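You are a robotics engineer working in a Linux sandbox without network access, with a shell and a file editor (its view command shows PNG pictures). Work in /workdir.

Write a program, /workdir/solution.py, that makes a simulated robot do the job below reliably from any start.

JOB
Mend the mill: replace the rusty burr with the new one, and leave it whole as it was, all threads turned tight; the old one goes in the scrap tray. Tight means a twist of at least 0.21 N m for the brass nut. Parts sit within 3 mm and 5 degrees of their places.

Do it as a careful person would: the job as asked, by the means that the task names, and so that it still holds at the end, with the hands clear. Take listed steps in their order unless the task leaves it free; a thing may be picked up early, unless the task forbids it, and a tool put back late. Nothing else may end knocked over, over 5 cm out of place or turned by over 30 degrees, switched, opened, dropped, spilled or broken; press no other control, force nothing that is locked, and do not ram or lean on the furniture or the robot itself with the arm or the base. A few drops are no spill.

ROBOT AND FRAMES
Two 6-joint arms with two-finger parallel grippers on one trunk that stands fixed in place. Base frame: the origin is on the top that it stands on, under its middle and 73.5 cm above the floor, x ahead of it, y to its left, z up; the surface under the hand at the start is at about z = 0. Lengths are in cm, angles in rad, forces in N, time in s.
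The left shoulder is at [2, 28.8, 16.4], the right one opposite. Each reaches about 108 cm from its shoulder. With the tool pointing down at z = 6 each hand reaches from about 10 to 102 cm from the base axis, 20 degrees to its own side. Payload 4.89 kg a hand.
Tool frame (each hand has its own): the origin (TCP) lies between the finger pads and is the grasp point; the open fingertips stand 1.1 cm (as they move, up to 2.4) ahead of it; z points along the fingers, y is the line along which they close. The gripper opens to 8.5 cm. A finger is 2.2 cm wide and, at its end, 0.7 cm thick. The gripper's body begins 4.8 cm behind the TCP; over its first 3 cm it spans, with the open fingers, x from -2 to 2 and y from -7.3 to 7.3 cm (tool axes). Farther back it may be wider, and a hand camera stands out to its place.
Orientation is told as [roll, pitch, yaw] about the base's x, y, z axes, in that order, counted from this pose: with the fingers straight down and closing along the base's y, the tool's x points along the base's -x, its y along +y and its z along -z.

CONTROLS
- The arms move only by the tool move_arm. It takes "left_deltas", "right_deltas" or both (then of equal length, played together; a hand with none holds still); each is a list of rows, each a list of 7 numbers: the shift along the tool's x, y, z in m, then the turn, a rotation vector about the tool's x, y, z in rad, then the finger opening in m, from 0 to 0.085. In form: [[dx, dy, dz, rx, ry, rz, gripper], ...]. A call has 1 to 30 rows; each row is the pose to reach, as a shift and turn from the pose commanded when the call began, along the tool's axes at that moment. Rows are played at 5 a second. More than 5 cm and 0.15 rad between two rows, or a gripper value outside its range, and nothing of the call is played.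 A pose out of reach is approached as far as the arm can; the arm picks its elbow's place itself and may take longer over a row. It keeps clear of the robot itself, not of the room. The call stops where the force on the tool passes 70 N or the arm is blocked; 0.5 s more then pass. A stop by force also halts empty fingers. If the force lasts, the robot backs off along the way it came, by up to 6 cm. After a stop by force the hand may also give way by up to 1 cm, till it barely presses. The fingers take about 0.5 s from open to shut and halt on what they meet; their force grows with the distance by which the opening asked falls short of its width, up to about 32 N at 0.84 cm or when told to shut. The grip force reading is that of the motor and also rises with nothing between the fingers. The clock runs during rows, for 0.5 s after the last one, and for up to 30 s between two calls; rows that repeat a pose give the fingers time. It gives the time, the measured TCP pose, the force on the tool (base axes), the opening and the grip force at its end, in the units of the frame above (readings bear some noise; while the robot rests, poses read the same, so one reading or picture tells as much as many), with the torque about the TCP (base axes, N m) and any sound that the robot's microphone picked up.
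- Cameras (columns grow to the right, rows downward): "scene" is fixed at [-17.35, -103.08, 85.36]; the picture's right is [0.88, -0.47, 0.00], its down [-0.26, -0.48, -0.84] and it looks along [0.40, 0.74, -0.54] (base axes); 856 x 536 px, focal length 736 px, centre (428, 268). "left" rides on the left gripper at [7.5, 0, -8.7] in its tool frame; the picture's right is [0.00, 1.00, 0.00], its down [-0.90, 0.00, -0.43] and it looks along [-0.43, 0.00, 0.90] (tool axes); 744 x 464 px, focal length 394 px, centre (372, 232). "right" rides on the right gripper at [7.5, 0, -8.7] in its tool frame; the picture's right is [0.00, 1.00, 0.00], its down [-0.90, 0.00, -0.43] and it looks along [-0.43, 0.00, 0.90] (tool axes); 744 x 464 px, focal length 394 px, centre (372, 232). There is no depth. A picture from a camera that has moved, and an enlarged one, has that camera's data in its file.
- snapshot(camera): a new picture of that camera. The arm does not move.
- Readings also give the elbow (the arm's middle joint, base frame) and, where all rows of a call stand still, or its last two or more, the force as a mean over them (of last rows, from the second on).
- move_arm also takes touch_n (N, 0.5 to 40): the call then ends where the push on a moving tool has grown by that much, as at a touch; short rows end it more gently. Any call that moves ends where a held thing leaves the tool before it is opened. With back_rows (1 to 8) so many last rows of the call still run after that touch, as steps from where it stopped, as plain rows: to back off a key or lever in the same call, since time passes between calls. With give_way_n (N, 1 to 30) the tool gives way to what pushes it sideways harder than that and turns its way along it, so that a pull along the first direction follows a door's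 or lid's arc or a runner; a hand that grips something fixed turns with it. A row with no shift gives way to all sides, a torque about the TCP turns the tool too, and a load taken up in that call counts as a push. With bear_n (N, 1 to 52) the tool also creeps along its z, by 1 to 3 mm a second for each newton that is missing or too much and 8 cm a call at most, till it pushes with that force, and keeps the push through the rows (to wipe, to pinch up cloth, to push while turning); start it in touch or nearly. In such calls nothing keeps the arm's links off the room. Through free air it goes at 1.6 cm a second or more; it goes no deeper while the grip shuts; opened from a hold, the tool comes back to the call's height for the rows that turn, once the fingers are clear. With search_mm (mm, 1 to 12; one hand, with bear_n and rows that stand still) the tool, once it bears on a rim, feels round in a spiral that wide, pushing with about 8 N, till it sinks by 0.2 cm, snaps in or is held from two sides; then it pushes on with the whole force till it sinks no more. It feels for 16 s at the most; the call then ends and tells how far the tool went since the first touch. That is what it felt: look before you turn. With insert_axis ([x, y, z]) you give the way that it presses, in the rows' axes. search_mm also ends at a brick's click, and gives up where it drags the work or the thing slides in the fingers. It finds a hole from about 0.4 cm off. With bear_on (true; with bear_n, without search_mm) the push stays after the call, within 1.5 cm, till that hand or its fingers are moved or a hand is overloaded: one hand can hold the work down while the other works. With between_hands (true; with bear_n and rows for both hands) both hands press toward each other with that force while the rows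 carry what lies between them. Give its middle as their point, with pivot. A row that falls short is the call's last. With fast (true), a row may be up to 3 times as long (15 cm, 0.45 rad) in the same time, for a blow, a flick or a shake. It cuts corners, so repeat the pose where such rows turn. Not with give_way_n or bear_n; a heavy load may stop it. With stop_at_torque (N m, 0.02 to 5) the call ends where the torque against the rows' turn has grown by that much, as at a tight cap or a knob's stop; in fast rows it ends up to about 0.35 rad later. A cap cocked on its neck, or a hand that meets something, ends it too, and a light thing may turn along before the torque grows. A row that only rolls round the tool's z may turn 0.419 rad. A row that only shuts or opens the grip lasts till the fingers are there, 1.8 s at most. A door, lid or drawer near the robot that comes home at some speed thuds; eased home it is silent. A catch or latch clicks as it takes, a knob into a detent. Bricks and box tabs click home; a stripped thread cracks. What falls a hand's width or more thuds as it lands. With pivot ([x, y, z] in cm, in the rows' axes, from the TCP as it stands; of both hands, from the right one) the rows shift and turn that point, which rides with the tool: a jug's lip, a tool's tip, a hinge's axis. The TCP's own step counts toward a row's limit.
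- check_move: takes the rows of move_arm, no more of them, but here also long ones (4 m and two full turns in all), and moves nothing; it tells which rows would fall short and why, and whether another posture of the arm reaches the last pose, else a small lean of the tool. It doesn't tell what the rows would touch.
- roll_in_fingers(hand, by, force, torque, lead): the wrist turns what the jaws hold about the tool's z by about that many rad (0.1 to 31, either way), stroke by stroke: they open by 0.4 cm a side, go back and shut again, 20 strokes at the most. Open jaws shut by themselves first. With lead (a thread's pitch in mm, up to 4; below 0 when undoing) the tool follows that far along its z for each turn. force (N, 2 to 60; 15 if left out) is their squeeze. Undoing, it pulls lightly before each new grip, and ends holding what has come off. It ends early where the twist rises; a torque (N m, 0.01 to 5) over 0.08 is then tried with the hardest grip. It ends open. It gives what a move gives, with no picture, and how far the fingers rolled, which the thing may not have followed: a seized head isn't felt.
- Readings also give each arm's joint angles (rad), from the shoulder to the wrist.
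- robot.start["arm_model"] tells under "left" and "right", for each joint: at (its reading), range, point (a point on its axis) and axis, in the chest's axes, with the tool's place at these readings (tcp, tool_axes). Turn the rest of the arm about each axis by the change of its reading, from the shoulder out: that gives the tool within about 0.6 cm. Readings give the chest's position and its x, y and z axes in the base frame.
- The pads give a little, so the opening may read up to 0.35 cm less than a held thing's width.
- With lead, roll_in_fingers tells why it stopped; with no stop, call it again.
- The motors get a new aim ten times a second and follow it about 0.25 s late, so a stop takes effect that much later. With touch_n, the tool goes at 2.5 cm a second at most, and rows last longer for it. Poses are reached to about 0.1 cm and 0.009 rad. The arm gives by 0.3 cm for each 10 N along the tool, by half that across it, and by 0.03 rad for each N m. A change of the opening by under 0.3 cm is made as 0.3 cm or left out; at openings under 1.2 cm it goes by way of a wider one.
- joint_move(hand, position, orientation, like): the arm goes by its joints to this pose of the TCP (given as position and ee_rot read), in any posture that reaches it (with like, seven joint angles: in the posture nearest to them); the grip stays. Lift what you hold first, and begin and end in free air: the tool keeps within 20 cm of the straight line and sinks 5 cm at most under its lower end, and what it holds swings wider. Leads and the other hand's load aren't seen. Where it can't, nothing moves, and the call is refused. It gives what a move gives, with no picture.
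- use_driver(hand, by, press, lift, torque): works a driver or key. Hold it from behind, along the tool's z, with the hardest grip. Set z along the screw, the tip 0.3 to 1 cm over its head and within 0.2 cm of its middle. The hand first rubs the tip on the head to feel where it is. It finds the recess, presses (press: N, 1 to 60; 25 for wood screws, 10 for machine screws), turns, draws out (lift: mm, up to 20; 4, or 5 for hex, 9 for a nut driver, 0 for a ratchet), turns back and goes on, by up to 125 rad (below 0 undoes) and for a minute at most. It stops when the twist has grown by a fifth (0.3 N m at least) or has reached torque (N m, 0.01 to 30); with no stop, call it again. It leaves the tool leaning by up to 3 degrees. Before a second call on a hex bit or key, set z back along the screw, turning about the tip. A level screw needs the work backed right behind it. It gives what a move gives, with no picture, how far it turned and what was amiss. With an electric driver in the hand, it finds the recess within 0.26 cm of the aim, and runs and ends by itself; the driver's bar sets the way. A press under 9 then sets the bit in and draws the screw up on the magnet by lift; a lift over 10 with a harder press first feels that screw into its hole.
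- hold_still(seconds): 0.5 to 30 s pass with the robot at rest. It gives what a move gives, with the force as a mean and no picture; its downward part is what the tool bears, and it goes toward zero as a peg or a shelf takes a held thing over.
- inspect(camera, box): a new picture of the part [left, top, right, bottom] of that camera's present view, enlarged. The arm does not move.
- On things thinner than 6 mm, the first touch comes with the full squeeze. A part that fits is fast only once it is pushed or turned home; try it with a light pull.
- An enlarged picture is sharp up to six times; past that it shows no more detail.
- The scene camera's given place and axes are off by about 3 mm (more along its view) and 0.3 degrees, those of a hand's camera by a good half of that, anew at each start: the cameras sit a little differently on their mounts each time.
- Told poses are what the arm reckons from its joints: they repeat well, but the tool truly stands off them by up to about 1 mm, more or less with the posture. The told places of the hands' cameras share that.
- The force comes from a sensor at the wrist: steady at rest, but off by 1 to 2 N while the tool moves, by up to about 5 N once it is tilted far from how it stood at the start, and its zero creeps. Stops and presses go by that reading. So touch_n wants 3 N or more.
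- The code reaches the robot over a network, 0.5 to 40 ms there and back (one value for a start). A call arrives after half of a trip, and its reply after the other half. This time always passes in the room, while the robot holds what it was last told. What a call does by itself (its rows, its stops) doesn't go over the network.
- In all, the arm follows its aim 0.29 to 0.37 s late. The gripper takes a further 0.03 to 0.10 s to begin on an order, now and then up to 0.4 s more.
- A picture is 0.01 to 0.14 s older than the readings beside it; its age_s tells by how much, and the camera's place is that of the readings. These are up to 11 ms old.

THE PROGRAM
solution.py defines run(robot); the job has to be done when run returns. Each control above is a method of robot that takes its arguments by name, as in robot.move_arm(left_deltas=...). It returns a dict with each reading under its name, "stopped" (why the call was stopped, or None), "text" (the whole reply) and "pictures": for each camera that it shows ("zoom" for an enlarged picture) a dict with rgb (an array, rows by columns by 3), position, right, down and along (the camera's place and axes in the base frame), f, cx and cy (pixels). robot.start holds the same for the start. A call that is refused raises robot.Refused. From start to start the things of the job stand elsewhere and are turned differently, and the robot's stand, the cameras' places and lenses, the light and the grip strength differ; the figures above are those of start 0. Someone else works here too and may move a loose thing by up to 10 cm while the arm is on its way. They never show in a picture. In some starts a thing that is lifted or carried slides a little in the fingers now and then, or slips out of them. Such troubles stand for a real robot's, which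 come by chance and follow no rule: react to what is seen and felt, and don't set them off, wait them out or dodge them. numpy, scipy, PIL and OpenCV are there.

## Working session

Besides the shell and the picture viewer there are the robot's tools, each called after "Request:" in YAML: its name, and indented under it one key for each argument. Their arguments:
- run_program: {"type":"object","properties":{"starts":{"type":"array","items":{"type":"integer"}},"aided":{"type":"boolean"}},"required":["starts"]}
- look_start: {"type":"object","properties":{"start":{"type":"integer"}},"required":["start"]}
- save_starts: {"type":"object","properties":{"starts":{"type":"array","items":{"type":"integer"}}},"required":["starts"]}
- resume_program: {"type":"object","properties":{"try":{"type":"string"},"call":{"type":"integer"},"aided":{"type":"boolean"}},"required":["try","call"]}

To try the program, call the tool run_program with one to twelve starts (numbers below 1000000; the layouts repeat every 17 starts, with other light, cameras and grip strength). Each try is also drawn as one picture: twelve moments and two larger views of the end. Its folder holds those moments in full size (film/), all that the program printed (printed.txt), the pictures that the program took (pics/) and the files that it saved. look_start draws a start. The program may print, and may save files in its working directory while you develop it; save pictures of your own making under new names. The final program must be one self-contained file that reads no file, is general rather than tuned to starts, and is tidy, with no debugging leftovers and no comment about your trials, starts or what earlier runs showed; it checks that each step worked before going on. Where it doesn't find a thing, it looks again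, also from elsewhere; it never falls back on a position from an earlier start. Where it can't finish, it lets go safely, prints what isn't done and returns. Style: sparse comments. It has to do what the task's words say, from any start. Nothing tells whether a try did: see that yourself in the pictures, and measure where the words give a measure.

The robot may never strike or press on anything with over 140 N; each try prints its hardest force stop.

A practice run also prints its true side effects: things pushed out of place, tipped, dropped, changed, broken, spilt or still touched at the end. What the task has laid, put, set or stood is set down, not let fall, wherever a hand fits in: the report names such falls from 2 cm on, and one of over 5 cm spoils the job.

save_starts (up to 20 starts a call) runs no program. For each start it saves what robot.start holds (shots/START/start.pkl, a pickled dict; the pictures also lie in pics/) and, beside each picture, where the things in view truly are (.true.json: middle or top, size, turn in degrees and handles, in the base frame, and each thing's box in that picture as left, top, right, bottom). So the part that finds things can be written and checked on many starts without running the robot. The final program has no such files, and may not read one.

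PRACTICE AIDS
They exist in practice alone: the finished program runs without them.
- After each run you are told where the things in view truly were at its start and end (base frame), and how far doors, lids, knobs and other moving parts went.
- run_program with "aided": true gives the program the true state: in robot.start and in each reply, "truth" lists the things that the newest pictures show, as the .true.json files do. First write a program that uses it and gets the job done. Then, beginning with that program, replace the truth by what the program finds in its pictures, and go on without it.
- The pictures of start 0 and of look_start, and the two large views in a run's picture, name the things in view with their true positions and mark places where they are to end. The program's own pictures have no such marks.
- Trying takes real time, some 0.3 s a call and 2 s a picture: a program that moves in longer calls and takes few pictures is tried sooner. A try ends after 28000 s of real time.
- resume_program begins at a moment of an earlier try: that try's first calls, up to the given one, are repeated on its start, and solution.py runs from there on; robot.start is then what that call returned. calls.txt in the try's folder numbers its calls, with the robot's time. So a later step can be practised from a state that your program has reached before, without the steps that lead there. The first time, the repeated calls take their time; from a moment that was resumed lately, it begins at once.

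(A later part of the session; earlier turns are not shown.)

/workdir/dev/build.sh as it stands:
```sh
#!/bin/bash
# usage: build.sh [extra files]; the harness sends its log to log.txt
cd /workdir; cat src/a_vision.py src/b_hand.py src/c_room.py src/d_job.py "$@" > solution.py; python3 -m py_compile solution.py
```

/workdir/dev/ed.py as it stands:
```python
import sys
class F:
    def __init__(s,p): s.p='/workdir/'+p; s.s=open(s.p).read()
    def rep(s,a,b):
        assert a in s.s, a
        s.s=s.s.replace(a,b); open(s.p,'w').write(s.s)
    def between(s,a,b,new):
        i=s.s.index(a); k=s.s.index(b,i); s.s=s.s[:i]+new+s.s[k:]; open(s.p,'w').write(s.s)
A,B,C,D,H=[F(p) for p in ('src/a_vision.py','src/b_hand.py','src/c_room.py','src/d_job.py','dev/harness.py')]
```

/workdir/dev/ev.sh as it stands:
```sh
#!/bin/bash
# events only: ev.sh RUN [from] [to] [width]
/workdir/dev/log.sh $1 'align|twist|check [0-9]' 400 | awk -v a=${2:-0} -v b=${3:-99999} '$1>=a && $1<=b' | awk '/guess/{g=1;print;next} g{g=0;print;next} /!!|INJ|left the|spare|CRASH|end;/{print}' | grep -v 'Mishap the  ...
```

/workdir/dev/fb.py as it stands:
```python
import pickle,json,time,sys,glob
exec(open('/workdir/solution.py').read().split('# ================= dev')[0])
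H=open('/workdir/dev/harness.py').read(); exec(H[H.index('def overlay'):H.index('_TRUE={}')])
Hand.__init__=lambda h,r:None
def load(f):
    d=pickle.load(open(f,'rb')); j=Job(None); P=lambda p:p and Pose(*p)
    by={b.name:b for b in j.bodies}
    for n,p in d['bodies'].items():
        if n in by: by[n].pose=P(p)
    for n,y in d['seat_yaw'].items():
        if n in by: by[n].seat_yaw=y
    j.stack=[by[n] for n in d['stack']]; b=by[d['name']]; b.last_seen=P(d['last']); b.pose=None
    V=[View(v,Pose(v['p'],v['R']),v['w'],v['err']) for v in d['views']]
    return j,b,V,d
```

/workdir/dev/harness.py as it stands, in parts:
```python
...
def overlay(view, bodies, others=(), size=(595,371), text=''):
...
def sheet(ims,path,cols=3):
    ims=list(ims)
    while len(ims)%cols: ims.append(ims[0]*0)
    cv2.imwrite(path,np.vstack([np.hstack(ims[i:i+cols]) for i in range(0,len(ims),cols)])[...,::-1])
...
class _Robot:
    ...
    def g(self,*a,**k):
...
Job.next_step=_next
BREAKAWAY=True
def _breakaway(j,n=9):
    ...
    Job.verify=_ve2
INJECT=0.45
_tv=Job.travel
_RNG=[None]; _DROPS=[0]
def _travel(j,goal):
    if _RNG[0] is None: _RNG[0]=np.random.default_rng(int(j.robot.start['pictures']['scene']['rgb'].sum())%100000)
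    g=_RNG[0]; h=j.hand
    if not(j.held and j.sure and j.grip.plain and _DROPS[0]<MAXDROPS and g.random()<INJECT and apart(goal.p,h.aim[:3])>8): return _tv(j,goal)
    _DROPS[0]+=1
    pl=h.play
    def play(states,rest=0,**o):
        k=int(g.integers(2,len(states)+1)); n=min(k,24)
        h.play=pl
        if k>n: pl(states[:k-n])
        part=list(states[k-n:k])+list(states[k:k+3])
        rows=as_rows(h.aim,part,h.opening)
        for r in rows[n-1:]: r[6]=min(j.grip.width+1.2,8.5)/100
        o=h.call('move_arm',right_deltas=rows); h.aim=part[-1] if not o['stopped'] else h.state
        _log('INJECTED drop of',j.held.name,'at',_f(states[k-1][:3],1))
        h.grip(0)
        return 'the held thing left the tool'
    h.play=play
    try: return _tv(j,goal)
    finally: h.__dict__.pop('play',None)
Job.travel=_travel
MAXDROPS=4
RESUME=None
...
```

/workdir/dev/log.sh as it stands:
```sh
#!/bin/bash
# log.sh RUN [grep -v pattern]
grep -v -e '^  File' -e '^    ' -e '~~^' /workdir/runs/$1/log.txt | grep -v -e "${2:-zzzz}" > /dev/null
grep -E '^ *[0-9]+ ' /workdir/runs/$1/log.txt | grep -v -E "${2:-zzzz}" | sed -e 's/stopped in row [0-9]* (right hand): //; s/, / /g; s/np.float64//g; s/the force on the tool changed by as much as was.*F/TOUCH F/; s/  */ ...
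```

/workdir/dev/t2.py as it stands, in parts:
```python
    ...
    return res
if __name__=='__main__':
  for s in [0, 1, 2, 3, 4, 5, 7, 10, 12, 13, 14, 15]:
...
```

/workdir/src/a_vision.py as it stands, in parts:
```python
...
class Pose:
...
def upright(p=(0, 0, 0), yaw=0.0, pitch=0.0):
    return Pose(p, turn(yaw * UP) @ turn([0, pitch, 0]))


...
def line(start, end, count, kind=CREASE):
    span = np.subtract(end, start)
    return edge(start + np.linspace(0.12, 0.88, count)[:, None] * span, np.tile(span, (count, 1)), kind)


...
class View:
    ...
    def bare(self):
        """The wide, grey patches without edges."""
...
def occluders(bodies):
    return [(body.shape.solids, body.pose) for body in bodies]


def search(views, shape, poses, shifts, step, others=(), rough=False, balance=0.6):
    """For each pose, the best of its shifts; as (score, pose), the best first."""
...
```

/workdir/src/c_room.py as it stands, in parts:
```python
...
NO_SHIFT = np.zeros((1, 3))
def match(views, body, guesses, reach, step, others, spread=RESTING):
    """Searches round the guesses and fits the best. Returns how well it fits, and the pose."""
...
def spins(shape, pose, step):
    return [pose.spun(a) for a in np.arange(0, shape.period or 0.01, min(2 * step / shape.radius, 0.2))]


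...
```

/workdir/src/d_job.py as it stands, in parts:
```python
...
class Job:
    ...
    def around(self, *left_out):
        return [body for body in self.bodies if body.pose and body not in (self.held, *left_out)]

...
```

```bash
cd /workdir; cat > dev/t11.py <<'E'
exec(open('dev/fb.py').read())
j,b,V,d=load('runs/025_start29/close_340.pkl'); g=Pose(*d['guess']); o=j.around(b); print(d['truth'],g.p,g.yaw,len(V),[x.name for x in o])
s,p=match(V,b,spins(b.shape,upright(g.p*(1,1,0),g.yaw),.15),.8,.1,o); print(s,p.p,np.degrees(p.yaw))
for st in (.05,.1,.2):
  print([round(search(v,b.shape,[p],NO_SHIFT,st,o,balance=ba)[0][0],2) for ba in (0,1) for v in [V]+[[x] for x in V]])
sheet([overlay(v,[(b.shape,p)],occluders(o)) for v in V],'pics/t11.jpg',3)
E
python3 dev/t11.py
```

```text
{'name': 'scrap tray', 'centre': [50.7, -25.4, 1.4], 'size': [12.0, 12.0, 2.8], 'yaw': -36.0, 'tilt': 0, 'foot_top_z': [0.0, 2.8]} [ 50.6 -25.4   0. ] 0.8975979010256552 3 ['mill', 'new burr', 'rusty burr', 'hopper', 'crank', 'spacer', 'brass nut']
0.0 [ 5.06219066e+01 -2.54713883e+01 -6.08355875e-04] 53.91859846013321
[np.float64(0.61), np.float64(0.47), np.float64(0.43), np.float64(0.45), np.float64(0.56), np.float64(0.45), np.float64(0.43), np.float64(0.31)]
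[np.float64(0.61), np.float64(0.47), np.float64(0.43), np.float64(0.45), np.float64(0.56), np.float64(0.45), np.float64(0.43), np.float64(0.31)]
[np.float64(0.62), np.float64(0.47), np.float64(0.45), np.float64(0.44), np.float64(0.54), np.float64(0.42), np.float64(0.46), np.float64(0.28)]
```

View /workdir/pics/t11.jpg

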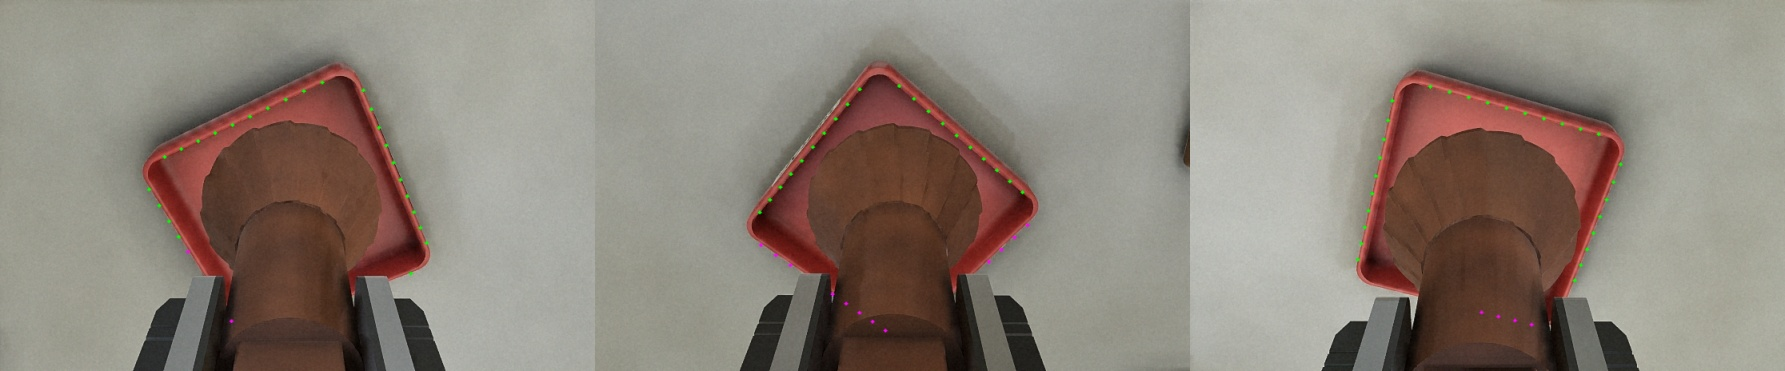

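```bash
cd /workdir; python3 - <<'E'
exec(open('dev/ed.py').read())
H.rep('BREAKAWAY=True','BREAKAWAY=False'); H.rep('INJECT=0.45','INJECT=0.3'); H.rep('MAXDROPS=4','MAXDROPS=3')
H.rep("if _RNG[0] is None: _RNG[0]","if _RNG[0] is None: _RNG[0]")
E
dev/build.sh dev/harness.py
```

```text
(no output)
```

Request:
run_program:
  starts: [33,34,35,36,37,38,39,40,41,42]
  aided: true

```text
start 33: the program ran to its end; ended at 500 s after 228 calls; force stops 0; side effects: none; picture: runs/026_start33/film.png
truly, at the start (base frame, cm): mill base middle [33.2, 8.7, 10.3], turned -112.0 degrees; new burr middle [38.2, -11.6, 4.9], turned -48.0 degrees; mill hopper middle [33.2, 8.7, 12.2], turned -112.0 degrees; mill crank middle [31.4, 4.2, 18.9], turned -112.0 degrees; spacer middle [33.2, 8.7, 18.8], turned -112.0 degrees; brass nut middle [33.2, 8.7, 20.1], turned -112.0 degrees; rusty burr middle [33.2, 8.7, 13.4], turned -112.0 degrees; leaflet middle [67.4, -3.8, 13.3], turned -80.0 degrees
truly, at the end (base frame, cm): mill base middle [33.2, 8.7, 10.3], turned -112.0 degrees; new burr middle [38.2, -11.6, 4.9], turned -48.0 degrees; mill hopper middle [48.1, -29.9, 3.7], turned -112.0 degrees; mill crank middle [48.0, -17.9, 2.1], turned -155.0 degrees; spacer middle [35.9, -21.9, 0.5], turned -114.0 degrees; rusty burr middle [17.6, -17.3, 4.1], turned -53.0 degrees; mill scrap top [18.1, -12.8, 0.4], turned 66.0 degrees; leaflet middle [67.4, -3.8, 13.3], turned -80.0 degrees
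Not done, as the rusty burr cannot be found: the new burr is not fitted; the hopper is not fitted; the crank is not fitted; the spacer is not fitted; the brass nut is not fitted; the rusty burr is not in the tray; the nut is not tightened on the new burr

start 34: the program ran to its end; ended at 801 s after 414 calls; force stops 0; side effects: mill nut was dropped, not set down; mill burr old was dropped, not set down; picture: runs/026_start34/film.png
truly, at the start (base frame, cm): mill base middle [26.7, 7.1, 10.3], turned -138.0 degrees; new burr middle [41.5, -14.7, 4.9], turned 68.0 degrees; mill hopper middle [26.7, 7.1, 12.2], turned -138.0 degrees; mill crank middle [23.1, 3.9, 18.9], turned -138.0 degrees; spacer middle [26.7, 7.1, 18.8], turned -138.0 degrees; brass nut middle [26.7, 7.1, 20.1], turned -138.0 degrees; rusty burr middle [26.7, 7.1, 13.4], turned -138.0 degrees; mill scrap top [35.6, -28.1, 0.4], turned -105.0 degrees; leaflet middle [61.5, 6.7, 13.3], turned -94.0 degrees; scrap tray middle [35.6, -28.1, 1.4], turned -105.0 degrees
truly, at the end (base frame, cm): mill base middle [26.7, 7.1, 10.3], turned -138.0 degrees; new burr middle [41.5, -14.7, 4.9], turned 68.0 degrees; mill hopper middle [18.1, -11.9, 3.7], turned -48.0 degrees; mill crank middle [40.1, 22.1, 2.1], turned -48.0 degrees; spacer middle [26.1, -11.9, 0.5], turned -137.0 degrees; brass nut middle [35.9, -13.2, 0.9], turned -168.0 degrees; rusty burr middle [52.1, -32.1, 2.1], turned -98.0 degrees; mill scrap top [35.6, -28.1, 0.4], turned -105.0 degrees; scrap tray middle [35.6, -28.1, 1.4], turned -105.0 degrees
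Not done, as stopped in row 20 (right hand): the arm was blocked (hand on something outside); the commanded pose is now the measured one: the new burr is not fitted; the hopper is not fitted; the crank is not fitted; the spacer is not fitted; the brass nut is not fitted; the rusty burr is not in the tray; the nut is not tightened on the new burr

start 35: the program ran to its end; ended at 578 s after 228 calls; force stops 0; side effects: none; picture: runs/026_start35/film.png
truly, at the start (base frame, cm): mill base middle [40.4, 5.9, 10.3], turned -95.0 degrees; new burr middle [21.9, -7.7, 4.9], turned 157.0 degrees; mill hopper middle [40.4, 5.9, 12.2], turned -95.0 degrees; mill crank middle [39.9, 1.2, 18.9], turned -95.0 degrees; spacer middle [40.4, 5.9, 18.8], turned -95.0 degrees; brass nut middle [40.4, 5.9, 20.1], turned -95.0 degrees; rusty burr middle [40.4, 5.9, 13.4], turned -95.0 degrees; mill scrap top [39.3, -26.7, 0.4], turned -121.0 degrees; leaflet middle [66.2, -0.7, 13.3], turned -85.0 degrees; scrap tray middle [39.3, -26.7, 1.4], turned -121.0 degrees
truly, at the end (base frame, cm): mill base middle [40.4, 5.9, 10.3], turned -95.0 degrees; new burr middle [21.9, -7.7, 4.9], turned 157.0 degrees; mill hopper middle [47.0, 54.2, 3.7], turned -55.0 degrees; mill crank middle [52.5, 6.0, 2.1], turned 110.0 degrees; spacer middle [46.1, -12.0, 0.5], turned -52.0 degrees; brass nut middle [22.1, 10.0, 0.9], turned -180.0 degrees; rusty burr middle [40.3, 5.9, 13.4], turned -95.0 degrees; mill scrap top [39.3, -26.7, 0.4], turned -121.0 degrees
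Not done, as the hopper cannot be found: the new burr is not fitted; the hopper is not fitted; the crank is not fitted; the spacer is not fitted; the brass nut is not fitted; the rusty burr is not in the tray; the nut is not tightened on the new burr

start 36: the program ran to its end; ended at 670 s after 402 calls; force stops 0; side effects: none; picture: runs/026_start36/film.png
truly, at the start (base frame, cm): mill base middle [26.5, 6.7, 10.3], turned -91.0 degrees; new burr middle [44.4, -12.2, 4.9], turned 110.0 degrees; mill hopper middle [26.5, 6.7, 12.2], turned -91.0 degrees; mill crank middle [26.4, 1.9, 18.9], turned -91.0 degrees; spacer middle [26.5, 6.7, 18.8], turned -91.0 degrees; brass nut middle [26.5, 6.7, 20.1], turned -91.0 degrees; rusty burr middle [26.5, 6.7, 13.4], turned -91.0 degrees; mill scrap top [46.6, -33.0, 0.4], turned -105.0 degrees; scrap tray middle [46.6, -33.0, 1.4], turned -105.0 degrees; leaflet middle [68.5, 2.4, 13.3], turned -92.0 degrees
truly, at the end (base frame, cm): mill base middle [26.5, 6.7, 10.3], turned -91.0 degrees; new burr middle [26.5, 6.7, 13.4], turned 88.0 degrees; mill hopper middle [26.5, 6.7, 12.2], turned -91.0 degrees; mill crank middle [26.4, 1.9, 18.9], turned -92.0 degrees; spacer middle [26.6, 6.8, 18.8], turned -81.0 degrees; brass nut middle [26.5, 6.7, 20.1], turned 117.0 degrees; rusty burr middle [46.6, -33.0, 5.3], turned -91.0 degrees; mill scrap top [46.6, -33.0, 0.4], turned -105.0 degrees

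start 37: the program ran to its end; ended at 608 s after 286 calls; force stops 1, the hardest at 70 N; side effects: none; picture: runs/026_start37/film.png
truly, at the start (base frame, cm): mill base middle [38.5, 16.4, 10.3], turned -66.0 degrees; mill hopper middle [38.5, 16.4, 12.2], turned -66.0 degrees; mill crank middle [40.5, 12.0, 18.9], turned -66.0 degrees; spacer middle [38.5, 16.4, 18.8], turned -66.0 degrees; brass nut middle [38.5, 16.4, 20.1], turned -66.0 degrees; rusty burr middle [38.5, 16.4, 13.4], turned -66.0 degrees; mill scrap top [42.6, -13.2, 0.4], turned -89.0 degrees; scrap tray middle [42.6, -13.2, 1.4], turned -89.0 degrees
truly, at the end (base frame, cm): mill base middle [38.5, 16.4, 10.3], turned -66.0 degrees; new burr middle [23.2, -0.8, 4.9], turned -173.0 degrees; mill hopper middle [30.9, -4.8, 4.8], turned -161.0 degrees; mill crank middle [26.0, -14.1, 2.1], turned -111.0 degrees; spacer middle [37.3, -0.5, 0.5], turned -62.0 degrees; brass nut middle [23.9, 12.0, 0.9], turned 67.0 degrees; rusty burr middle [52.0, -28.1, 2.2], turned 70.0 degrees; mill scrap top [43.9, -16.2, 0.4], turned -94.0 degrees; scrap tray middle [43.9, -16.2, 1.4], turned -94.0 degrees
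Not done, as stopped in row 3 (right hand): the arm was blocked (hand on something outside); the commanded pose is now the measured one: the new burr is not fitted; the hopper is not fitted; the crank is not fitted; the spacer is not fitted; the brass nut is not fitted; the rusty burr is not in the tray; the nut is not tightened on the new burr

start 38: the program ran to its end; ended at 727 s after 447 calls; force stops 0; side effects: none; picture: runs/026_start38/film.png
truly, at the start (base frame, cm): mill base middle [25.6, 11.5, 10.3], turned -79.0 degrees; new burr middle [25.1, -5.5, 4.9], turned 25.0 degrees; mill hopper middle [25.6, 11.5, 12.2], turned -79.0 degrees; mill crank middle [26.5, 6.8, 18.9], turned -79.0 degrees; spacer middle [25.6, 11.5, 18.8], turned -79.0 degrees; brass nut middle [25.6, 11.5, 20.1], turned -79.0 degrees; rusty burr middle [25.6, 11.5, 13.4], turned -79.0 degrees; mill scrap top [25.9, -23.6, 0.4], turned 18.0 degrees; leaflet middle [55.7, -1.5, 13.3], turned -72.0 degrees
truly, at the end (base frame, cm): mill base middle [25.6, 11.5, 10.3], turned -79.0 degrees; new burr middle [25.6, 11.4, 13.4], turned 10.0 degrees; mill hopper middle [25.6, 11.4, 12.2], turned 100.0 degrees; mill crank middle [26.4, 6.7, 18.9], turned -80.0 degrees; spacer middle [25.6, 11.5, 18.8], turned -144.0 degrees; brass nut middle [25.6, 11.5, 20.1], turned 171.0 degrees; rusty burr middle [25.9, -23.6, 5.3], turned -79.0 degrees; mill scrap top [25.9, -23.6, 0.4], turned 18.0 degrees; leaflet middle [55.7, -1.5, 13.3], turned -72.0 degrees

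start 39: the program ran to its end; ended at 1032 s after 657 calls; force stops 0; side effects: none; picture: runs/026_start39/film.png
truly, at the start (base frame, cm): mill base middle [24.8, 7.6, 10.3], turned -143.0 degrees; new burr middle [46.9, 7.1, 4.9], turned 46.0 degrees; mill hopper middle [24.8, 7.6, 12.2], turned -143.0 degrees; mill crank middle [21.0, 4.7, 18.9], turned -143.0 degrees; spacer middle [24.8, 7.6, 18.8], turned -143.0 degrees; brass nut middle [24.8, 7.6, 20.1], turned -143.0 degrees; rusty burr middle [24.8, 7.6, 13.4], turned -143.0 degrees; mill scrap top [36.1, -24.2, 0.4], turned -77.0 degrees; leaflet middle [64.1, 4.8, 13.3], turned -94.0 degrees; scrap tray middle [36.1, -24.2, 1.4], turned -77.0 degrees
truly, at the end (base frame, cm): mill base middle [24.8, 7.6, 10.3], turned -143.0 degrees; new burr middle [24.8, 7.6, 13.4], turned 37.0 degrees; mill hopper middle [24.8, 7.6, 12.2], turned 37.0 degrees; mill crank middle [21.0, 4.7, 18.9], turned -144.0 degrees; spacer middle [24.9, 7.6, 18.8], turned 147.0 degrees; brass nut middle [24.8, 7.6, 20.1], turned 111.0 degrees; rusty burr middle [36.1, -24.2, 5.3], turned -151.0 degrees; mill scrap top [36.1, -24.2, 0.4], turned -77.0 degrees

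start 40: the program ran to its end; ended at 998 s after 575 calls; force stops 0; side effects: none; picture: runs/026_start40/film.png
truly, at the start (base frame, cm): mill base middle [43.6, 1.7, 10.3], turned -125.0 degrees; new burr middle [24.3, -11.9, 4.9], turned -120.0 degrees; mill hopper middle [43.6, 1.7, 12.2], turned -125.0 degrees; mill crank middle [40.8, -2.2, 18.9], turned -125.0 degrees; spacer middle [43.6, 1.7, 18.8], turned -125.0 degrees; brass nut middle [43.6, 1.7, 20.1], turned -125.0 degrees; rusty burr middle [43.6, 1.7, 13.4], turned -125.0 degrees; mill scrap top [45.9, -26.6, 0.4], turned -79.0 degrees; scrap tray middle [45.9, -26.6, 1.4], turned -79.0 degrees; leaflet middle [69.7, 2.4, 13.3], turned -85.0 degrees
truly, at the end (base frame, cm): mill base middle [43.6, 1.7, 10.3], turned -125.0 degrees; new burr middle [43.6, 1.8, 13.4], turned -125.0 degrees; mill hopper middle [43.6, 1.8, 12.2], turned -125.0 degrees; mill crank middle [40.9, -2.1, 18.9], turned -126.0 degrees; spacer middle [43.7, 1.7, 18.8], turned -158.0 degrees; brass nut middle [43.6, 1.7, 20.1], turned -97.0 degrees; rusty burr middle [45.9, -26.5, 5.3], turned -85.0 degrees; mill scrap top [45.9, -26.6, 0.4], turned -79.0 degrees; scrap tray middle [45.9, -26.6, 1.4], turned -79.0 degrees

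start 41: the program ran to its end; ended at 831 s after 490 calls; force stops 0; side effects: none; picture: runs/026_start41/film.png
truly, at the start (base frame, cm): mill base middle [26.5, 14.9, 10.3], turned -90.0 degrees; new burr middle [28.3, -8.3, 4.9], turned -170.0 degrees; mill hopper middle [26.5, 14.9, 12.2], turned -90.0 degrees; mill crank middle [26.5, 10.1, 18.9], turned -90.0 degrees; spacer middle [26.5, 14.9, 18.8], turned -90.0 degrees; brass nut middle [26.5, 14.9, 20.1], turned -90.0 degrees; rusty burr middle [26.5, 14.9, 13.4], turned -90.0 degrees; mill scrap top [42.2, -23.0, 0.4], turned -62.0 degrees; leaflet middle [54.6, 16.8, 13.3], turned -84.0 degrees
truly, at the end (base frame, cm): mill base middle [26.5, 14.9, 10.3], turned -90.0 degrees; new burr middle [26.6, 14.9, 13.4], turned 179.0 degrees; mill hopper middle [26.6, 14.9, 12.2], turned 90.0 degrees; mill crank middle [26.5, 10.1, 18.9], turned -91.0 degrees; spacer middle [26.6, 14.9, 18.8], turned -90.0 degrees; brass nut middle [26.5, 14.9, 20.1], turned 160.0 degrees; rusty burr middle [42.2, -23.0, 5.3], turned -90.0 degrees; mill scrap top [42.2, -23.0, 0.4], turned -62.0 degrees; leaflet middle [54.6, 16.8, 13.3], turned -84.0 degrees

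start 42: the program ran to its end; ended at 678 s after 318 calls; force stops 0; side effects: none; picture: runs/026_start42/film.png
truly, at the start (base frame, cm): mill base middle [32.1, 11.9, 10.3], turned -102.0 degrees; new burr middle [20.9, -10.6, 4.9], turned -37.0 degrees; mill hopper middle [32.1, 11.9, 12.2], turned -102.0 degrees; mill crank middle [31.1, 7.2, 18.9], turned -103.0 degrees; brass nut middle [32.1, 11.9, 20.1], turned -102.0 degrees; rusty burr middle [32.1, 11.9, 13.4], turned -102.0 degrees; mill scrap top [35.3, -12.2, 0.4], turned 70.0 degrees; leaflet middle [61.6, -3.1, 13.3], turned -87.0 degrees; scrap tray middle [35.3, -12.2, 1.4], turned 70.0 degrees
truly, at the end (base frame, cm): mill base middle [32.1, 11.9, 10.3], turned -102.0 degrees; new burr middle [11.4, -10.1, 4.9], turned -41.0 degrees; mill hopper middle [32.8, -29.6, 3.7], turned -103.0 degrees; mill crank middle [42.2, -29.9, 2.1], turned -102.0 degrees; spacer middle [20.0, 0.1, 0.5], turned -107.0 degrees; brass nut middle [35.1, -3.4, 0.9], turned 171.0 degrees; rusty burr middle [35.3, -12.1, 5.3], turned -102.0 degrees; mill scrap top [35.3, -12.2, 0.4], turned 70.0 degrees; scrap tray middle [35.3, -12.2, 1.4], turned 70.0 degrees; leaflet middle [61.6, -3.1, 13.3], turned -87.0 degrees
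Not done, as the new burr cannot be found: the new burr is not fitted; the hopper is not fitted; the crank is not fitted; the spacer is not fitted; the brass nut is not fitted; the nut is not tightened on the new burr
```

```bash
cd /workdir; for r in 33 34 35 36 37 38 39 40 41 42; do echo == $r; dev/ev.sh 026_start$r 0 9999 140; done | head -200
```

```text
== 33
 155 INJECTED drop of rusty burr at [18.5 -12.8 14.2]
 178 guess [51.6 -32.4 7.1] t100 -> no cpu 56
 178 rusty burr q0.30 [48.79 -29.59 4.35] y-0.5 t151.7 TRUE [17.6 -17.3] y-53.0 t81 z-0.4 #23
 187 guess [48.8 -32.8 9.4] t100 -> no cpu 63
 187 rusty burr q0.31 [49.22 -30.04 3.93] y-2.5 t158.3 TRUE [17.6 -17.3] y-53.0 t81 z-0.4 #24
 202 guess [64.0 -21.2 2.0] t100 -> no cpu 99
 202 rusty burr q0.34 [63.81 -20.14 3.80] y-50.4 t82.3 TRUE [17.6 -17.3] y-53.0 t81 z-0.4 #25
 217 guess [22.0 -9.6 3.8] t100 -> no cpu 139
 217 rusty burr q0.31 [22.42 -10.42 4.74] y-117.2 t145.3 TRUE [17.6 -17.3] y-53.0 t81 z-0.4 #26
 226 guess [64.0 -20.8 2.0] t100 -> no cpu 147
 226 rusty burr q0.37 [63.90 -21.01 3.76] y151.1 t82.5 TRUE [17.6 -17.3] y-53.0 t81 z-0.4 #27
 226 !! find Unfinished the rusty burr cannot be found
 228 end; tight False t=500 real 882 s cpu 147 s
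== 34
 85 INJECTED drop of brass nut at [27.6 -4.8 19.6]
 108 guess [34.0 -7.6 0.8] t0 -> ok cpu 26
 108 brass nut q0.77 [34.02 -7.46 0.00] y36.3 t0.0 TRUE [34.1 -7.4] y93.0 t0 z0.0 #3
 172 INJECTED drop of rusty burr at [27.4 4.2 32.1]
 195 guess [26.6 7.0 13.4] t0 -> ok cpu 36
 195 rusty burr q0.80 [26.65 6.96 8.48] y-53.2 t0.2 TRUE [26.7 7.0] y-144.0 t0 z8.5 #22
 207 INJECTED drop of rusty burr at [29.1 -2.8 20.6]
 230 guess [36.8 -8.4 2.9] t100 -> ok cpu 64
 230 rusty burr q0.82 [36.94 -8.51 2.14] y166.6 t99.9 TRUE [37.1 -8.4] y-120.0 t100 z-2.4 #25
 231 spare grip [1.04 -0.28 4.82] w 2.98 tilt in part 104 world 4 rest 10.0
 236 !! approach the rusty burr is not where it was
 258 guess [37.2 -8.4 2.9] t100 -> ok cpu 104
 258 rusty burr q0.83 [36.95 -8.50 2.12] y169.2 t99.9 TRUE [37.1 -8.4] y-120.0 t100 z-2.4 #27
 259 spare grip [1.26 -0.34 5.70] w 2.98 tilt in part 104 world 5 rest 10.0
 273 !! set_down the rusty burr is not where it was
 295 guess [52.0 -26.0 2.0] t100 -> ok cpu 119
 295 rusty burr q0.77 [52.02 -25.92 2.14] y-104.3 t100.1 TRUE [52.1 -25.8] y-32.0 t100 z-2.4 #31
 296 spare grip [0.87 -0.23 5.34] w 2.98 tilt in part 104 world 4 rest 10.0
 310 !! set_down the rusty burr is not where it was
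 332 guess [51.6 -26.0 2.0] t100 -> ok cpu 131
 332 rusty burr q0.80 [51.68 -25.86 2.14] y-106.7 t100.0 TRUE [51.8 -25.8] y-33.0 t100 z-2.4 #35
 333 spare grip [0.86 -0.00 3.95] w 2.98 tilt in part 104 world 14 rest 10.0
 347 !! set_down the rusty burr is not where it was
 369 guess [52.0 -28.0 2.0] t100 -> ok cpu 150
 369 rusty burr q0.79 [51.63 -28.07 2.14] y-116.6 t100.0 TRUE [51.7 -28.0] y-11.0 t100 z-2.4 #39
 370 spare grip [0.50 0.13 5.11] w 2.98 tilt in part 89 world 11 rest 10.0
 384 !! set_down the rusty burr is not where it was
 406 guess [52.0 -32.0 2.0] t100 -> ok cpu 164
 406 rusty burr q0.79 [51.93 -32.14 2.13] y-115.8 t100.0 TRUE [52.1 -32.1] y-98.0 t100 z-2.4 #43
 407 spare grip [0.15 -0.55 5.68] w 2.98 tilt in part 45 world 55 rest 1.82
 408 !! travel the arm was blocked (hand on something outside) measured one
 411 !! work Unfinished the arm was blocked (hand on something outside) measured one
 414 end; tight False t=801 real 1144 s cpu 165 s
== 35
 113 INJECTED drop of crank at [40.3 4.2 26.7]
 136 guess [39.3 1.0 20.2] t0 -> ok cpu 304
 136 crank q0.92 [39.72 0.79 18.19] y-96.4 t23.0 TRUE [39.7 0.7] y-95.0 t23 z13.8 #13
 147 INJECTED drop of crank at [41.6 13.8 25.5]
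 170 guess [52.4 6.0 2.0] t0 -> ok cpu 344
 170 crank q0.87 [54.08 1.53 -0.22] y109.8 t0.9 TRUE [52.5 6.0] y110.0 t0 z0.0 #16
 182 INJECTED drop of hopper at [36.8 16.3 26.4]
 205 guess [62.0 -19.2 6.6] t73 -> no cpu 397
 205 hopper q0.35 [64.02 -18.44 6.81] y86.5 t87.8 TRUE [47.0 54.2] y-55.0 t0 z0.0 #20
 214 guess [38.4 -20.4 7.2] t73 -> no cpu 412
 214 hopper q0.27 [39.36 -25.16 3.99] y60.0 t78.6 TRUE [47.0 54.2] y-55.0 t0 z0.0 #21
 226 !! find Unfinished the hopper cannot be found
 228 end; tight False t=578 real 1282 s cpu 486 s
== 36
 112 INJECTED drop of spacer at [46.1 14.2 6.5]
 135 guess [46.8 11.2 0.5] t0 -> ok cpu 24
 135 spacer q0.85 [46.86 11.33 -0.01] y20.5 t0.0 TRUE [46.9 11.3] y-104.0 t0 z0.0 #8
 402 end; tight True t=670 real 1016 s cpu 32 s
== 37
 140 INJECTED drop of hopper at [40.6 -8.5 32.4]
 162 guess [39.6 22.8 15.0] t73 -> no cpu 81
 162 hopper q0.20 [37.08 22.57 12.50] y106.9 t77.8 TRUE [33.4 -3.9] y-130.0 t73 z-2.8 #18
 178 guess [33.6 -3.6 6.6] t73 -> ok cpu 126
 178 hopper q0.87 [33.46 -3.94 4.74] y57.9 t72.6 TRUE [33.4 -3.9] y-130.0 t73 z-2.8 #19
 190 INJECTED drop of rusty burr at [40.6 -1.1 20.2]
 213 guess [48.8 -6.0 2.0] t100 -> ok cpu 157
 213 rusty burr q0.82 [48.32 -6.34 2.03] y151.3 t100.3 TRUE [48.3 -6.4] y81.0 t100 z-2.5 #23
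 214 spare grip [1.59 -1.59 4.53] w 2.98 tilt in part 104 world 30 rest 10.0
 229 !! set_down the rusty burr is not where it was
 251 guess [52.0 -28.0 2.0] t100 -> ok cpu 181
 251 rusty burr q0.82 [52.02 -28.08 2.20] y-164.0 t99.6 TRUE [52.0 -28.1] y70.0 t99 z-2.9 #27
 252 spare grip [0.72 -1.25 5.43] w 2.98 tilt in part 60 world 42 rest 3.24
 254 !! travel the arm was blocked (hand on something outside) measured one
 258 spare grip [0.84 -1.45 5.04] w 2.98 tilt in part 60 world 42 rest 3.24
 259 !! travel the force on the tool passed its limit at 70 N (the readings are from after the stop) measured one
 263 spare grip [0.88 -1.53 6.66] w 2.98 tilt in part 60 world 42 rest 3.24
 265 !! travel the arm was blocked (hand on something outside) measured one
 269 spare grip [0.85 -1.48 5.58] w 2.98 tilt in part 60 world 42 rest 3.24
 271 !! travel the arm was blocked measured one
 275 spare grip [0.72 -1.25 5.43] w 2.98 tilt in part 60 world 42 rest 3.24
 276 !! travel the arm was blocked (hand on something outside) measured one
 280 spare grip [0.85 -1.48 5.58] w 2.98 tilt in part 60 world 42 rest 3.24
 281 !! travel the arm was blocked (hand on something outside) measured one
 284 !! work Unfinished the arm was blocked (hand on something outside) measured one
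 286 end; tight False t=608 real 967 s cpu 185 s
== 38
 144 !! set_down the hopper did not come down where it should
 255 INJECTED drop of spacer at [38.0 -16.6 7.5]
 278 guess [38.8 -18.4 0.5] t0 -> ok cpu 33
 278 spacer q0.69 [38.67 -18.19 0.00] y18.1 t0.0 TRUE [38.6 -18.2] y-135.0 t0 z0.0 #47
 447 end; tight True t=727 real 1097 s cpu 36 s
== 39
 155 INJECTED drop of rusty burr at [31.0 -10.4 14.2]
 178 guess [30.0 -7.2 4.9] t0 -> ok cpu 33
 178 rusty burr q0.82 [29.88 -7.16 -0.00] y32.9 t0.0 TRUE [30.0 -7.2] y-147.0 t0 z0.0 #23
 188 INJECTED drop of rusty burr at [33.1 -16.3 14.3]
 211 guess [32.0 -12.8 4.9] t0 -> ok cpu 42
 211 rusty burr q0.84 [31.91 -12.91 -0.00] y27.9 t0.0 TRUE [32.0 -12.9] y-152.0 t0 z0.0 #26
 260 SLIP [22.37 -10.85 11.27] F [1.0 0.4 -0.4] w 0.0
 282 guess [18.0 -14.0 3.7] t0 -> ok cpu 58
 282 hopper q0.91 [18.06 -14.04 -0.01] y127.7 t0.0 TRUE [18.2 -14.0] y-52.0 t0 z0.0 #39
 330 !! pinch the spacer is not where it was
 352 guess [23.2 -18.0 0.5] t0 -> ok cpu 65
 352 spacer q0.91 [23.15 -17.84 -0.00] y41.9 t0.0 TRUE [23.2 -17.8] y-105.0 t0 z0.0 #53
 362 SLIP ['heard: thud'] [24.06 -3.82 20.37] F [0.8 -0.2 -0.2] w 0.0
 384 guess [24.0 -6.4 0.5] t0 -> ok cpu 69
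 384 spacer q0.91 [23.92 -6.43 -0.00] y-1.0 t0.0 TRUE [24.0 -6.4] y-92.0 t0 z0.0 #56
 395 INJECTED drop of spacer at [24.4 2.0 24.5]
 418 guess [24.4 0.0 8.9] t0 -> ok cpu 74
 418 spacer q0.91 [24.35 -0.13 8.49] y-24.8 t0.1 TRUE [24.4 -0.1] y-93.0 t0 z8.5 #59
 419 spare grip [0.06 -0.06 2.52] w 2.85 tilt in part 15 world 15 rest 0.96
 657 end; tight True t=1032 real 1405 s cpu 80 s
== 40
 105 !! check_resting the crank is not where it was
 126 guess [41.2 -2.3 18.9] t0 -> ok cpu 63
 126 crank q0.88 [43.74 1.83 17.08] y-120.4 t7.3 TRUE [41.0 -2.4] y-120.0 t7 z15.9 #12
 172 INJECTED drop of rusty burr at [44.1 -4.1 31.1]
 195 guess [54.0 -12.8 2.0] t100 -> ok cpu 97
 195 rusty burr q0.73 [53.93 -12.79 2.03] y21.5 t100.1 TRUE [53.8 -12.8] y-177.0 t100 z-2.5 #25
 196 spare grip [-0.00 -1.72 5.12] w 2.98 tilt in part 89 world 19 rest 10.0
 210 !! set_down the rusty burr is not where it was
 232 guess [18.0 -2.0 2.0] t100 -> ok cpu 111
 232 rusty burr q0.74 [18.34 -2.22 2.07] y-99.2 t99.9 TRUE [18.3 -2.3] y10.0 t100 z-2.5 #29
 233 spare grip [1.71 -0.46 6.66] w 2.98 tilt in part 60 world 40 rest 3.24
 300 INJECTED drop of hopper at [35.1 8.9 31.4]
 322 guess [31.6 10.4 6.6] t73 -> ok cpu 169
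 322 hopper q0.84 [30.84 8.80 4.75] y54.7 t72.7 TRUE [30.7 8.7] y-109.0 t73 z-3.5 #47
 323 spare grip [5.28 1.18 8.23] w 0.57 tilt in part 45 world 28 rest 1.82
 392 INJECTED drop of spacer at [32.6 8.6 16.6]
 415 guess [32.0 9.2 0.5] t0 -> ok cpu 178
 415 spacer q0.90 [31.98 9.17 -0.01] y51.6 t0.0 TRUE [31.9 9.1] y-115.0 t0 z0.0 #66
 575 end; tight True t=998 real 1405 s cpu 181 s
== 41
 105 INJECTED drop of spacer at [20.8 -7.0 10.4]
 128 guess [22.0 -7.2 0.5] t0 -> ok cpu 26
 128 spacer q0.86 [21.89 -7.25 0.00] y18.4 t0.0 TRUE [21.9 -7.3] y-93.0 t0 z0.0 #8
 238 INJECTED drop of crank at [31.6 5.0 26.5]
 261 guess [26.8 -0.4 2.0] t0 -> ok cpu 66
 261 crank q0.90 [24.52 3.68 -0.00] y-62.4 t0.0 TRUE [26.7 -0.6] y-62.0 t0 z0.0 #39
 289 !! pinch the spacer is not where it was
 311 guess [30.4 -4.0 0.5] t0 -> ok cpu 71
 311 spacer q0.85 [30.46 -3.91 -0.01] y-15.6 t0.0 TRUE [30.4 -4.0] y-95.0 t0 z0.0 #47
 321 INJECTED drop of spacer at [30.5 -3.9 11.6]
 344 guess [30.4 -4.0 0.5] t0 -> ok cpu 76
 344 spacer q0.87 [30.52 -3.96 -0.01] y-16.5 t0.0 TRUE [30.5 -4.0] y-101.0 t0 z0.0 #50
 490 end; tight True t=831 real 1204 s cpu 79 s
== 42
 86 INJECTED drop of brass nut at [35.4 -4.2 17.7]
 109 guess [35.2 -3.2 0.8] t0 -> ok cpu 25
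 109 brass nut q0.75 [35.03 -3.42 -0.01] y-20.0 t0.0 TRUE [35.1 -3.4] y171.0 t0 z0.0 #3
 155 INJECTED drop of hopper at [28.2 9.9 32.3]
 177 guess [32.0 12.0 12.2] t0 -> ok cpu 41
 177 hopper q0.94 [32.01 11.87 8.46] y77.9 t0.1 TRUE [32.1 11.9] y-102.0 t0 z8.5 #17
 189 INJECTED drop of hopper at [39.2 -31.3 10.3]
 212 guess [32.8 -29.6 3.7] t0 -> ok cpu 56
 212 hopper q0.92 [32.70 -29.65 -0.01] y77.6 t0.0 TRUE [32.8 -29.6] y-103.0 t0 z0.0 #21
 235 !! check_resting the new burr is not where it was
 252 guess [11.2 -10.0 4.9] t0 -> no cpu 63
 261 guess [43.2 24.0 2.0] t100 -> no cpu 92
 261 new burr q0.32 [38.58 30.70 10.16] y141.7 t60.1 TRUE [11.4 -10.1] y-41.0 t0 z0.0 #29
 271 guess [11.2 -10.0 4.9] t0 -> no cpu 100
 280 guess [55.6 -18.4 2.0] t100 -> no cpu 131
 280 new burr q0.33 [55.41 -18.78 3.09] y-63.7 t82.5 TRUE [11.4 -10.1] y-41.0 t0 z0.0 #30
 289 guess [42.0 -28.0 2.6] t100 -> no cpu 141
 289 new burr q0.33 [42.60 -28.25 -1.09] y123.3 t109.4 TRUE [11.4 -10.1] y-41.0 t0 z0.0 #31
 298 guess [11.2 -10.0 4.9] t0 -> no cpu 147
 307 guess [35.2 -23.2 8.1] t100 -> no cpu 182
 307 new burr q0.27 [32.50 -26.69 10.46] y-107.8 t65.7 TRUE [11.4 -10.1] y-41.0 t0 z0.0 #32
 316 guess [42.8 -26.4 3.2] t100 -> no cpu 192
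 316 new burr q0.35 [44.49 -27.62 0.66] y-38.1 t99.9 TRUE [11.4 -10.1] y-41.0 t0 z0.0 #33
 316 !! find Unfinished the new burr cannot be found
 318 end; tight False t=678 real 1061 s cpu 192 s
```

```bash
cd /workdir; dev/log.sh 026_start37 'align' 230 | awk '$1>=250 && $1<=286'; dev/log.sh 026_start34 'align' 230 | awk '$1>=404'; ls runs/026_start37/film; ls runs/026_start37/pics | tail -5
```

```text
 251 guess [52.0 -28.0 2.0] t100 -> ok cpu 181
 251 rusty burr q0.82 [52.02 -28.08 2.20] y-164.0 t99.6 TRUE [52.0 -28.1] y70.0 t99 z-2.9 #27
 251 == scrap rusty burr t=533 try 3
 251 == take rusty burr t=533 try 3
 252 spare grip [0.72 -1.25 5.43] w 2.98 tilt in part 60 world 42 rest ((3.2448000000000006) array([0. 0. 1.]))
 254 stop: the arm was blocked (hand on something outside); the comma [57.4 -29.08 13.97] F [-0.8 0.8 0.9] w 4.17
 254 !! travel Mishap the arm was blocked (hand on something outside); the commanded pose is now the measured one
 254 == recover t=545 try 3
 257 == scrap rusty burr t=551 try 4
 257 == take rusty burr t=551 try 4
 258 spare grip [0.84 -1.45 5.04] w 2.98 tilt in part 60 world 42 rest ((3.2448000000000006) array([0. 0. 1.]))
 259 stop: the force on the tool passed its limit at 70 N (the reading [60.38 -30.15 17.19] F [-1.3 0.4 0.6] w 4.17
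 259 !! travel Mishap the force on the tool passed its limit at 70 N (the readings are from after the stop); the commanded pose is now the measured one
 259 == recover t=552 try 4
 262 == scrap rusty burr t=558 try 5
 262 == take rusty burr t=558 try 5
 263 spare grip [0.88 -1.53 6.66] w 2.98 tilt in part 60 world 42 rest ((3.2448000000000006) array([0. 0. 1.]))
 265 stop: the arm was blocked (hand on something outside); the comma [60.26 -29.72 13.9] F [-0.6 -0.7 0.3] w 4.17
 265 !! travel Mishap the arm was blocked (hand on something outside); the commanded pose is now the measured one
 265 == recover t=567 try 5
 268 stop: the arm was blocked (hand on something outside); the comman [60.49 -29.61 14.34] F [-0.5 -0.2 -0.3] w 5.35
 268 == scrap rusty burr t=571 try 6
 268 == take rusty burr t=571 try 6
 269 spare grip [0.85 -1.48 5.58] w 2.98 tilt in part 60 world 42 rest ((3.2448000000000006) array([0. 0. 1.]))
 271 stop: the arm was blocked; the commanded pose is now the measure [58.93 -29.26 13.38] F [-1.1 1.1 0.7] w 4.17
 271 !! travel Mishap the arm was blocked; the commanded pose is now the measured one
 271 == recover t=580 try 6
 274 stop: the arm was blocked; the commanded pose is now the measured [60.07 -29.64 15.18] F [-0.7 0.8 0.7] w 5.35
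 274 == scrap rusty burr t=584 try 7
 274 == take rusty burr t=584 try 7
 275 spare grip [0.72 -1.25 5.43] w 2.98 tilt in part 60 world 42 rest ((3.2448000000000006) array([0. 0. 1.]))
 276 stop: the arm was blocked (hand on something outside); the comman [59.91 -29.83 15.22] F [-0.8 0.9 0.3] w 4.17
 276 !! travel Mishap the arm was blocked (hand on something outside); the commanded pose is now the measured one
 276 == recover t=586 try 7
 279 stop: the arm was blocked; the commanded pose is now the measured [60.49 -29.95 15.94] F [-1.2 0.9 0.4] w 5.35
 279 == scrap rusty burr t=590 try 8
 279 == take rusty burr t=590 try 8
 280 spare grip [0.85 -1.48 5.58] w 2.98 tilt in part 60 world 42 rest ((3.2448000000000006) array([0. 0. 1.]))
 281 stop: the arm was blocked (hand on something outside); the comman [59.36 -30.06 16.27] F [-1.0 0.4 1.0] w 4.17
 281 !! travel Mishap the arm was blocked (hand on something outside); the commanded pose is now the measured one
 281 == recover t=593 try 8
 284 !! work Unfinished the arm was blocked (hand on something outside); the commanded pose is now the measured one
 284 == withdraw t=599 try 9
 286 end; tight False t=608 real 967 s cpu 185 s
 406 guess [52.0 -32.0 2.0] t100 -> ok cpu 164
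 406 rusty burr q0.79 [51.93 -32.14 2.13] y-115.8 t100.0 TRUE [52.1 -32.1] y-98.0 t100 z-2.4 #43
 406 == scrap rusty burr t=775 try 8
 406 == take rusty burr t=775 try 8
 407 spare grip [0.15 -0.55 5.68] w 2.98 tilt in part 45 world 55 rest ((1.8252000000000002) array([0. 0. 1.]))
 408 stop: the arm was blocked (hand on something outside); the comma [58.48 -32.52 10.98] F [0.5 0.2 -0.2] w 4.2
 408 !! travel Mishap the arm was blocked (hand on something outside); the commanded pose is now the measured one
 408 == recover t=782 try 8
 411 stop: the arm was blocked (hand on something outside); the comman [58.23 -33.33 12.76] F [0.5 0.1 -0.1] w 5.4
 411 !! work Unfinished the arm was blocked (hand on something outside); the commanded pose is now the measured one
 411 == withdraw t=788 try 9
 414 end; tight False t=801 real 1144 s cpu 165 s
00_0s.png
01_41s.png
02_58s.png
03_81s.png
04_108s.png
05_136s.png
06_164s.png
07_210s.png
08_285s.png
09_395s.png
10_488s.png
11_608s.png
283_zoom.png
286_zoom.json
286_zoom.png
289_zoom.json
289_zoom.png
```

View /workdir/runs/026_start37/film.png

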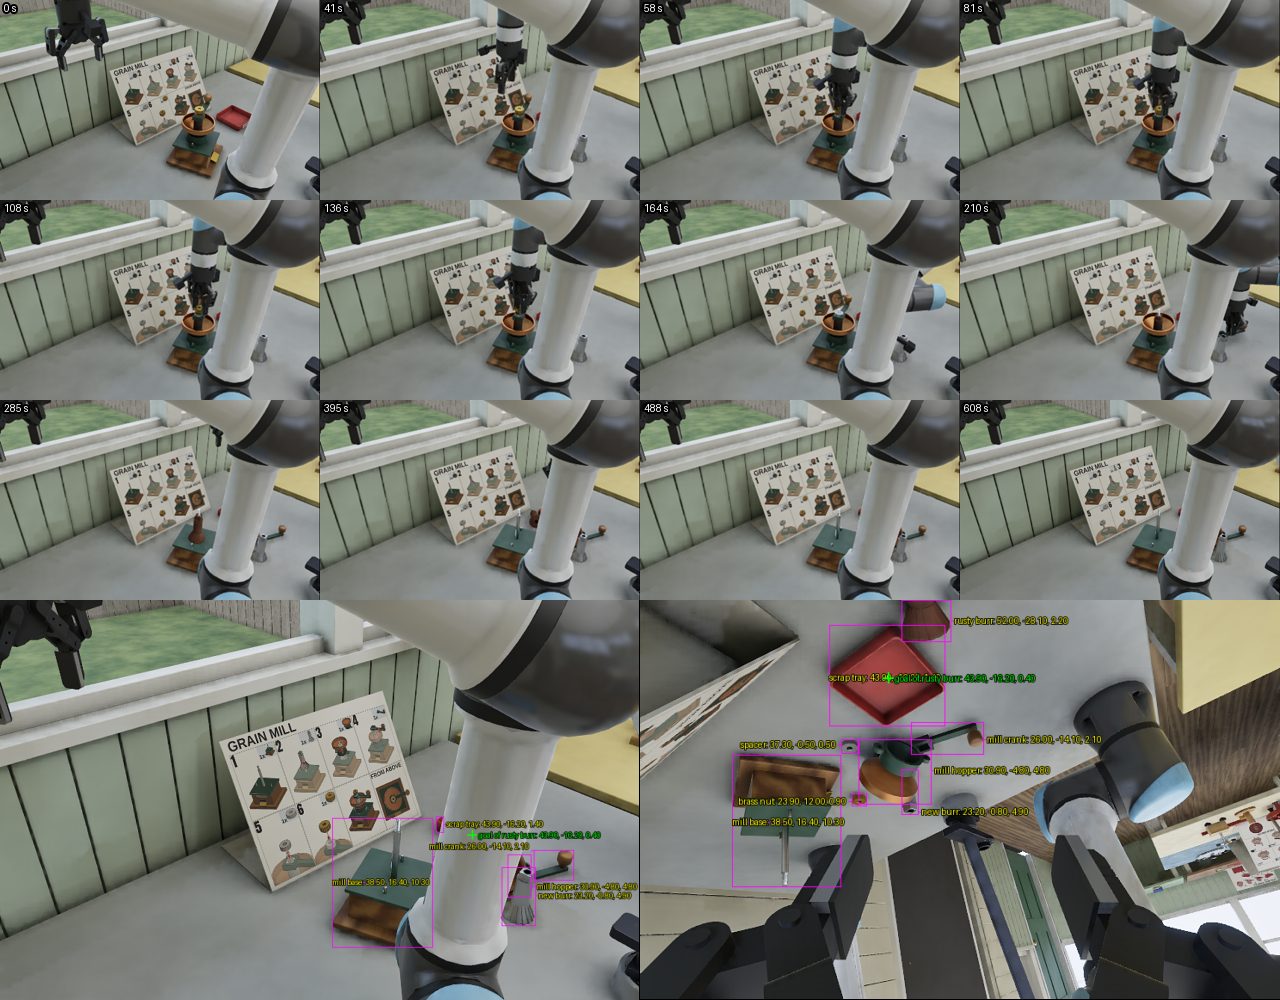

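```bash
cd /workdir; cat > dev/t12.py <<'E'
exec(open('dev/fb.py').read())
class Un(pickle.Unpickler):
    def persistent_load(s,n): return globals()[n]
def state(f):
    j=Job(None); j.__dict__.update(Un(open(f,'rb')).load()); return j
if __name__=='__main__':
  ims=[]
  for r in sorted(glob.glob('runs/02[56]_start*')):
    fs=sorted(glob.glob(r+'/state_*.pk'),key=lambda f:int(f.split('_')[-1][:-3]))
    j=state(fs[2]); R=j.room
    im=np.zeros(R.bare.shape+(3,),np.uint8)+60; im[R.bare]=(200,200,200); im[R.ground>20]=(200,60,60); im[R.ground==12]=(60,60,200); im[(R.heights>0)&(R.ground<0)]=(60,200,60)
    im=cv2.resize(im[::-1,::-1],None,fx=3,fy=3,interpolation=cv2.INTER_NEAREST)
    for x in (50,60,70): cv2.line(im,(0,(79-x)*3),(330,(79-x)*3),(255,255,0),1)
    cv2.putText(im,r[-2:],(3,250),0,.6,(255,255,255),1); ims.append(im)
  sheet(ims,'pics/t12.png',6)
E
python3 dev/t12.py
```

```text
(no output)
```

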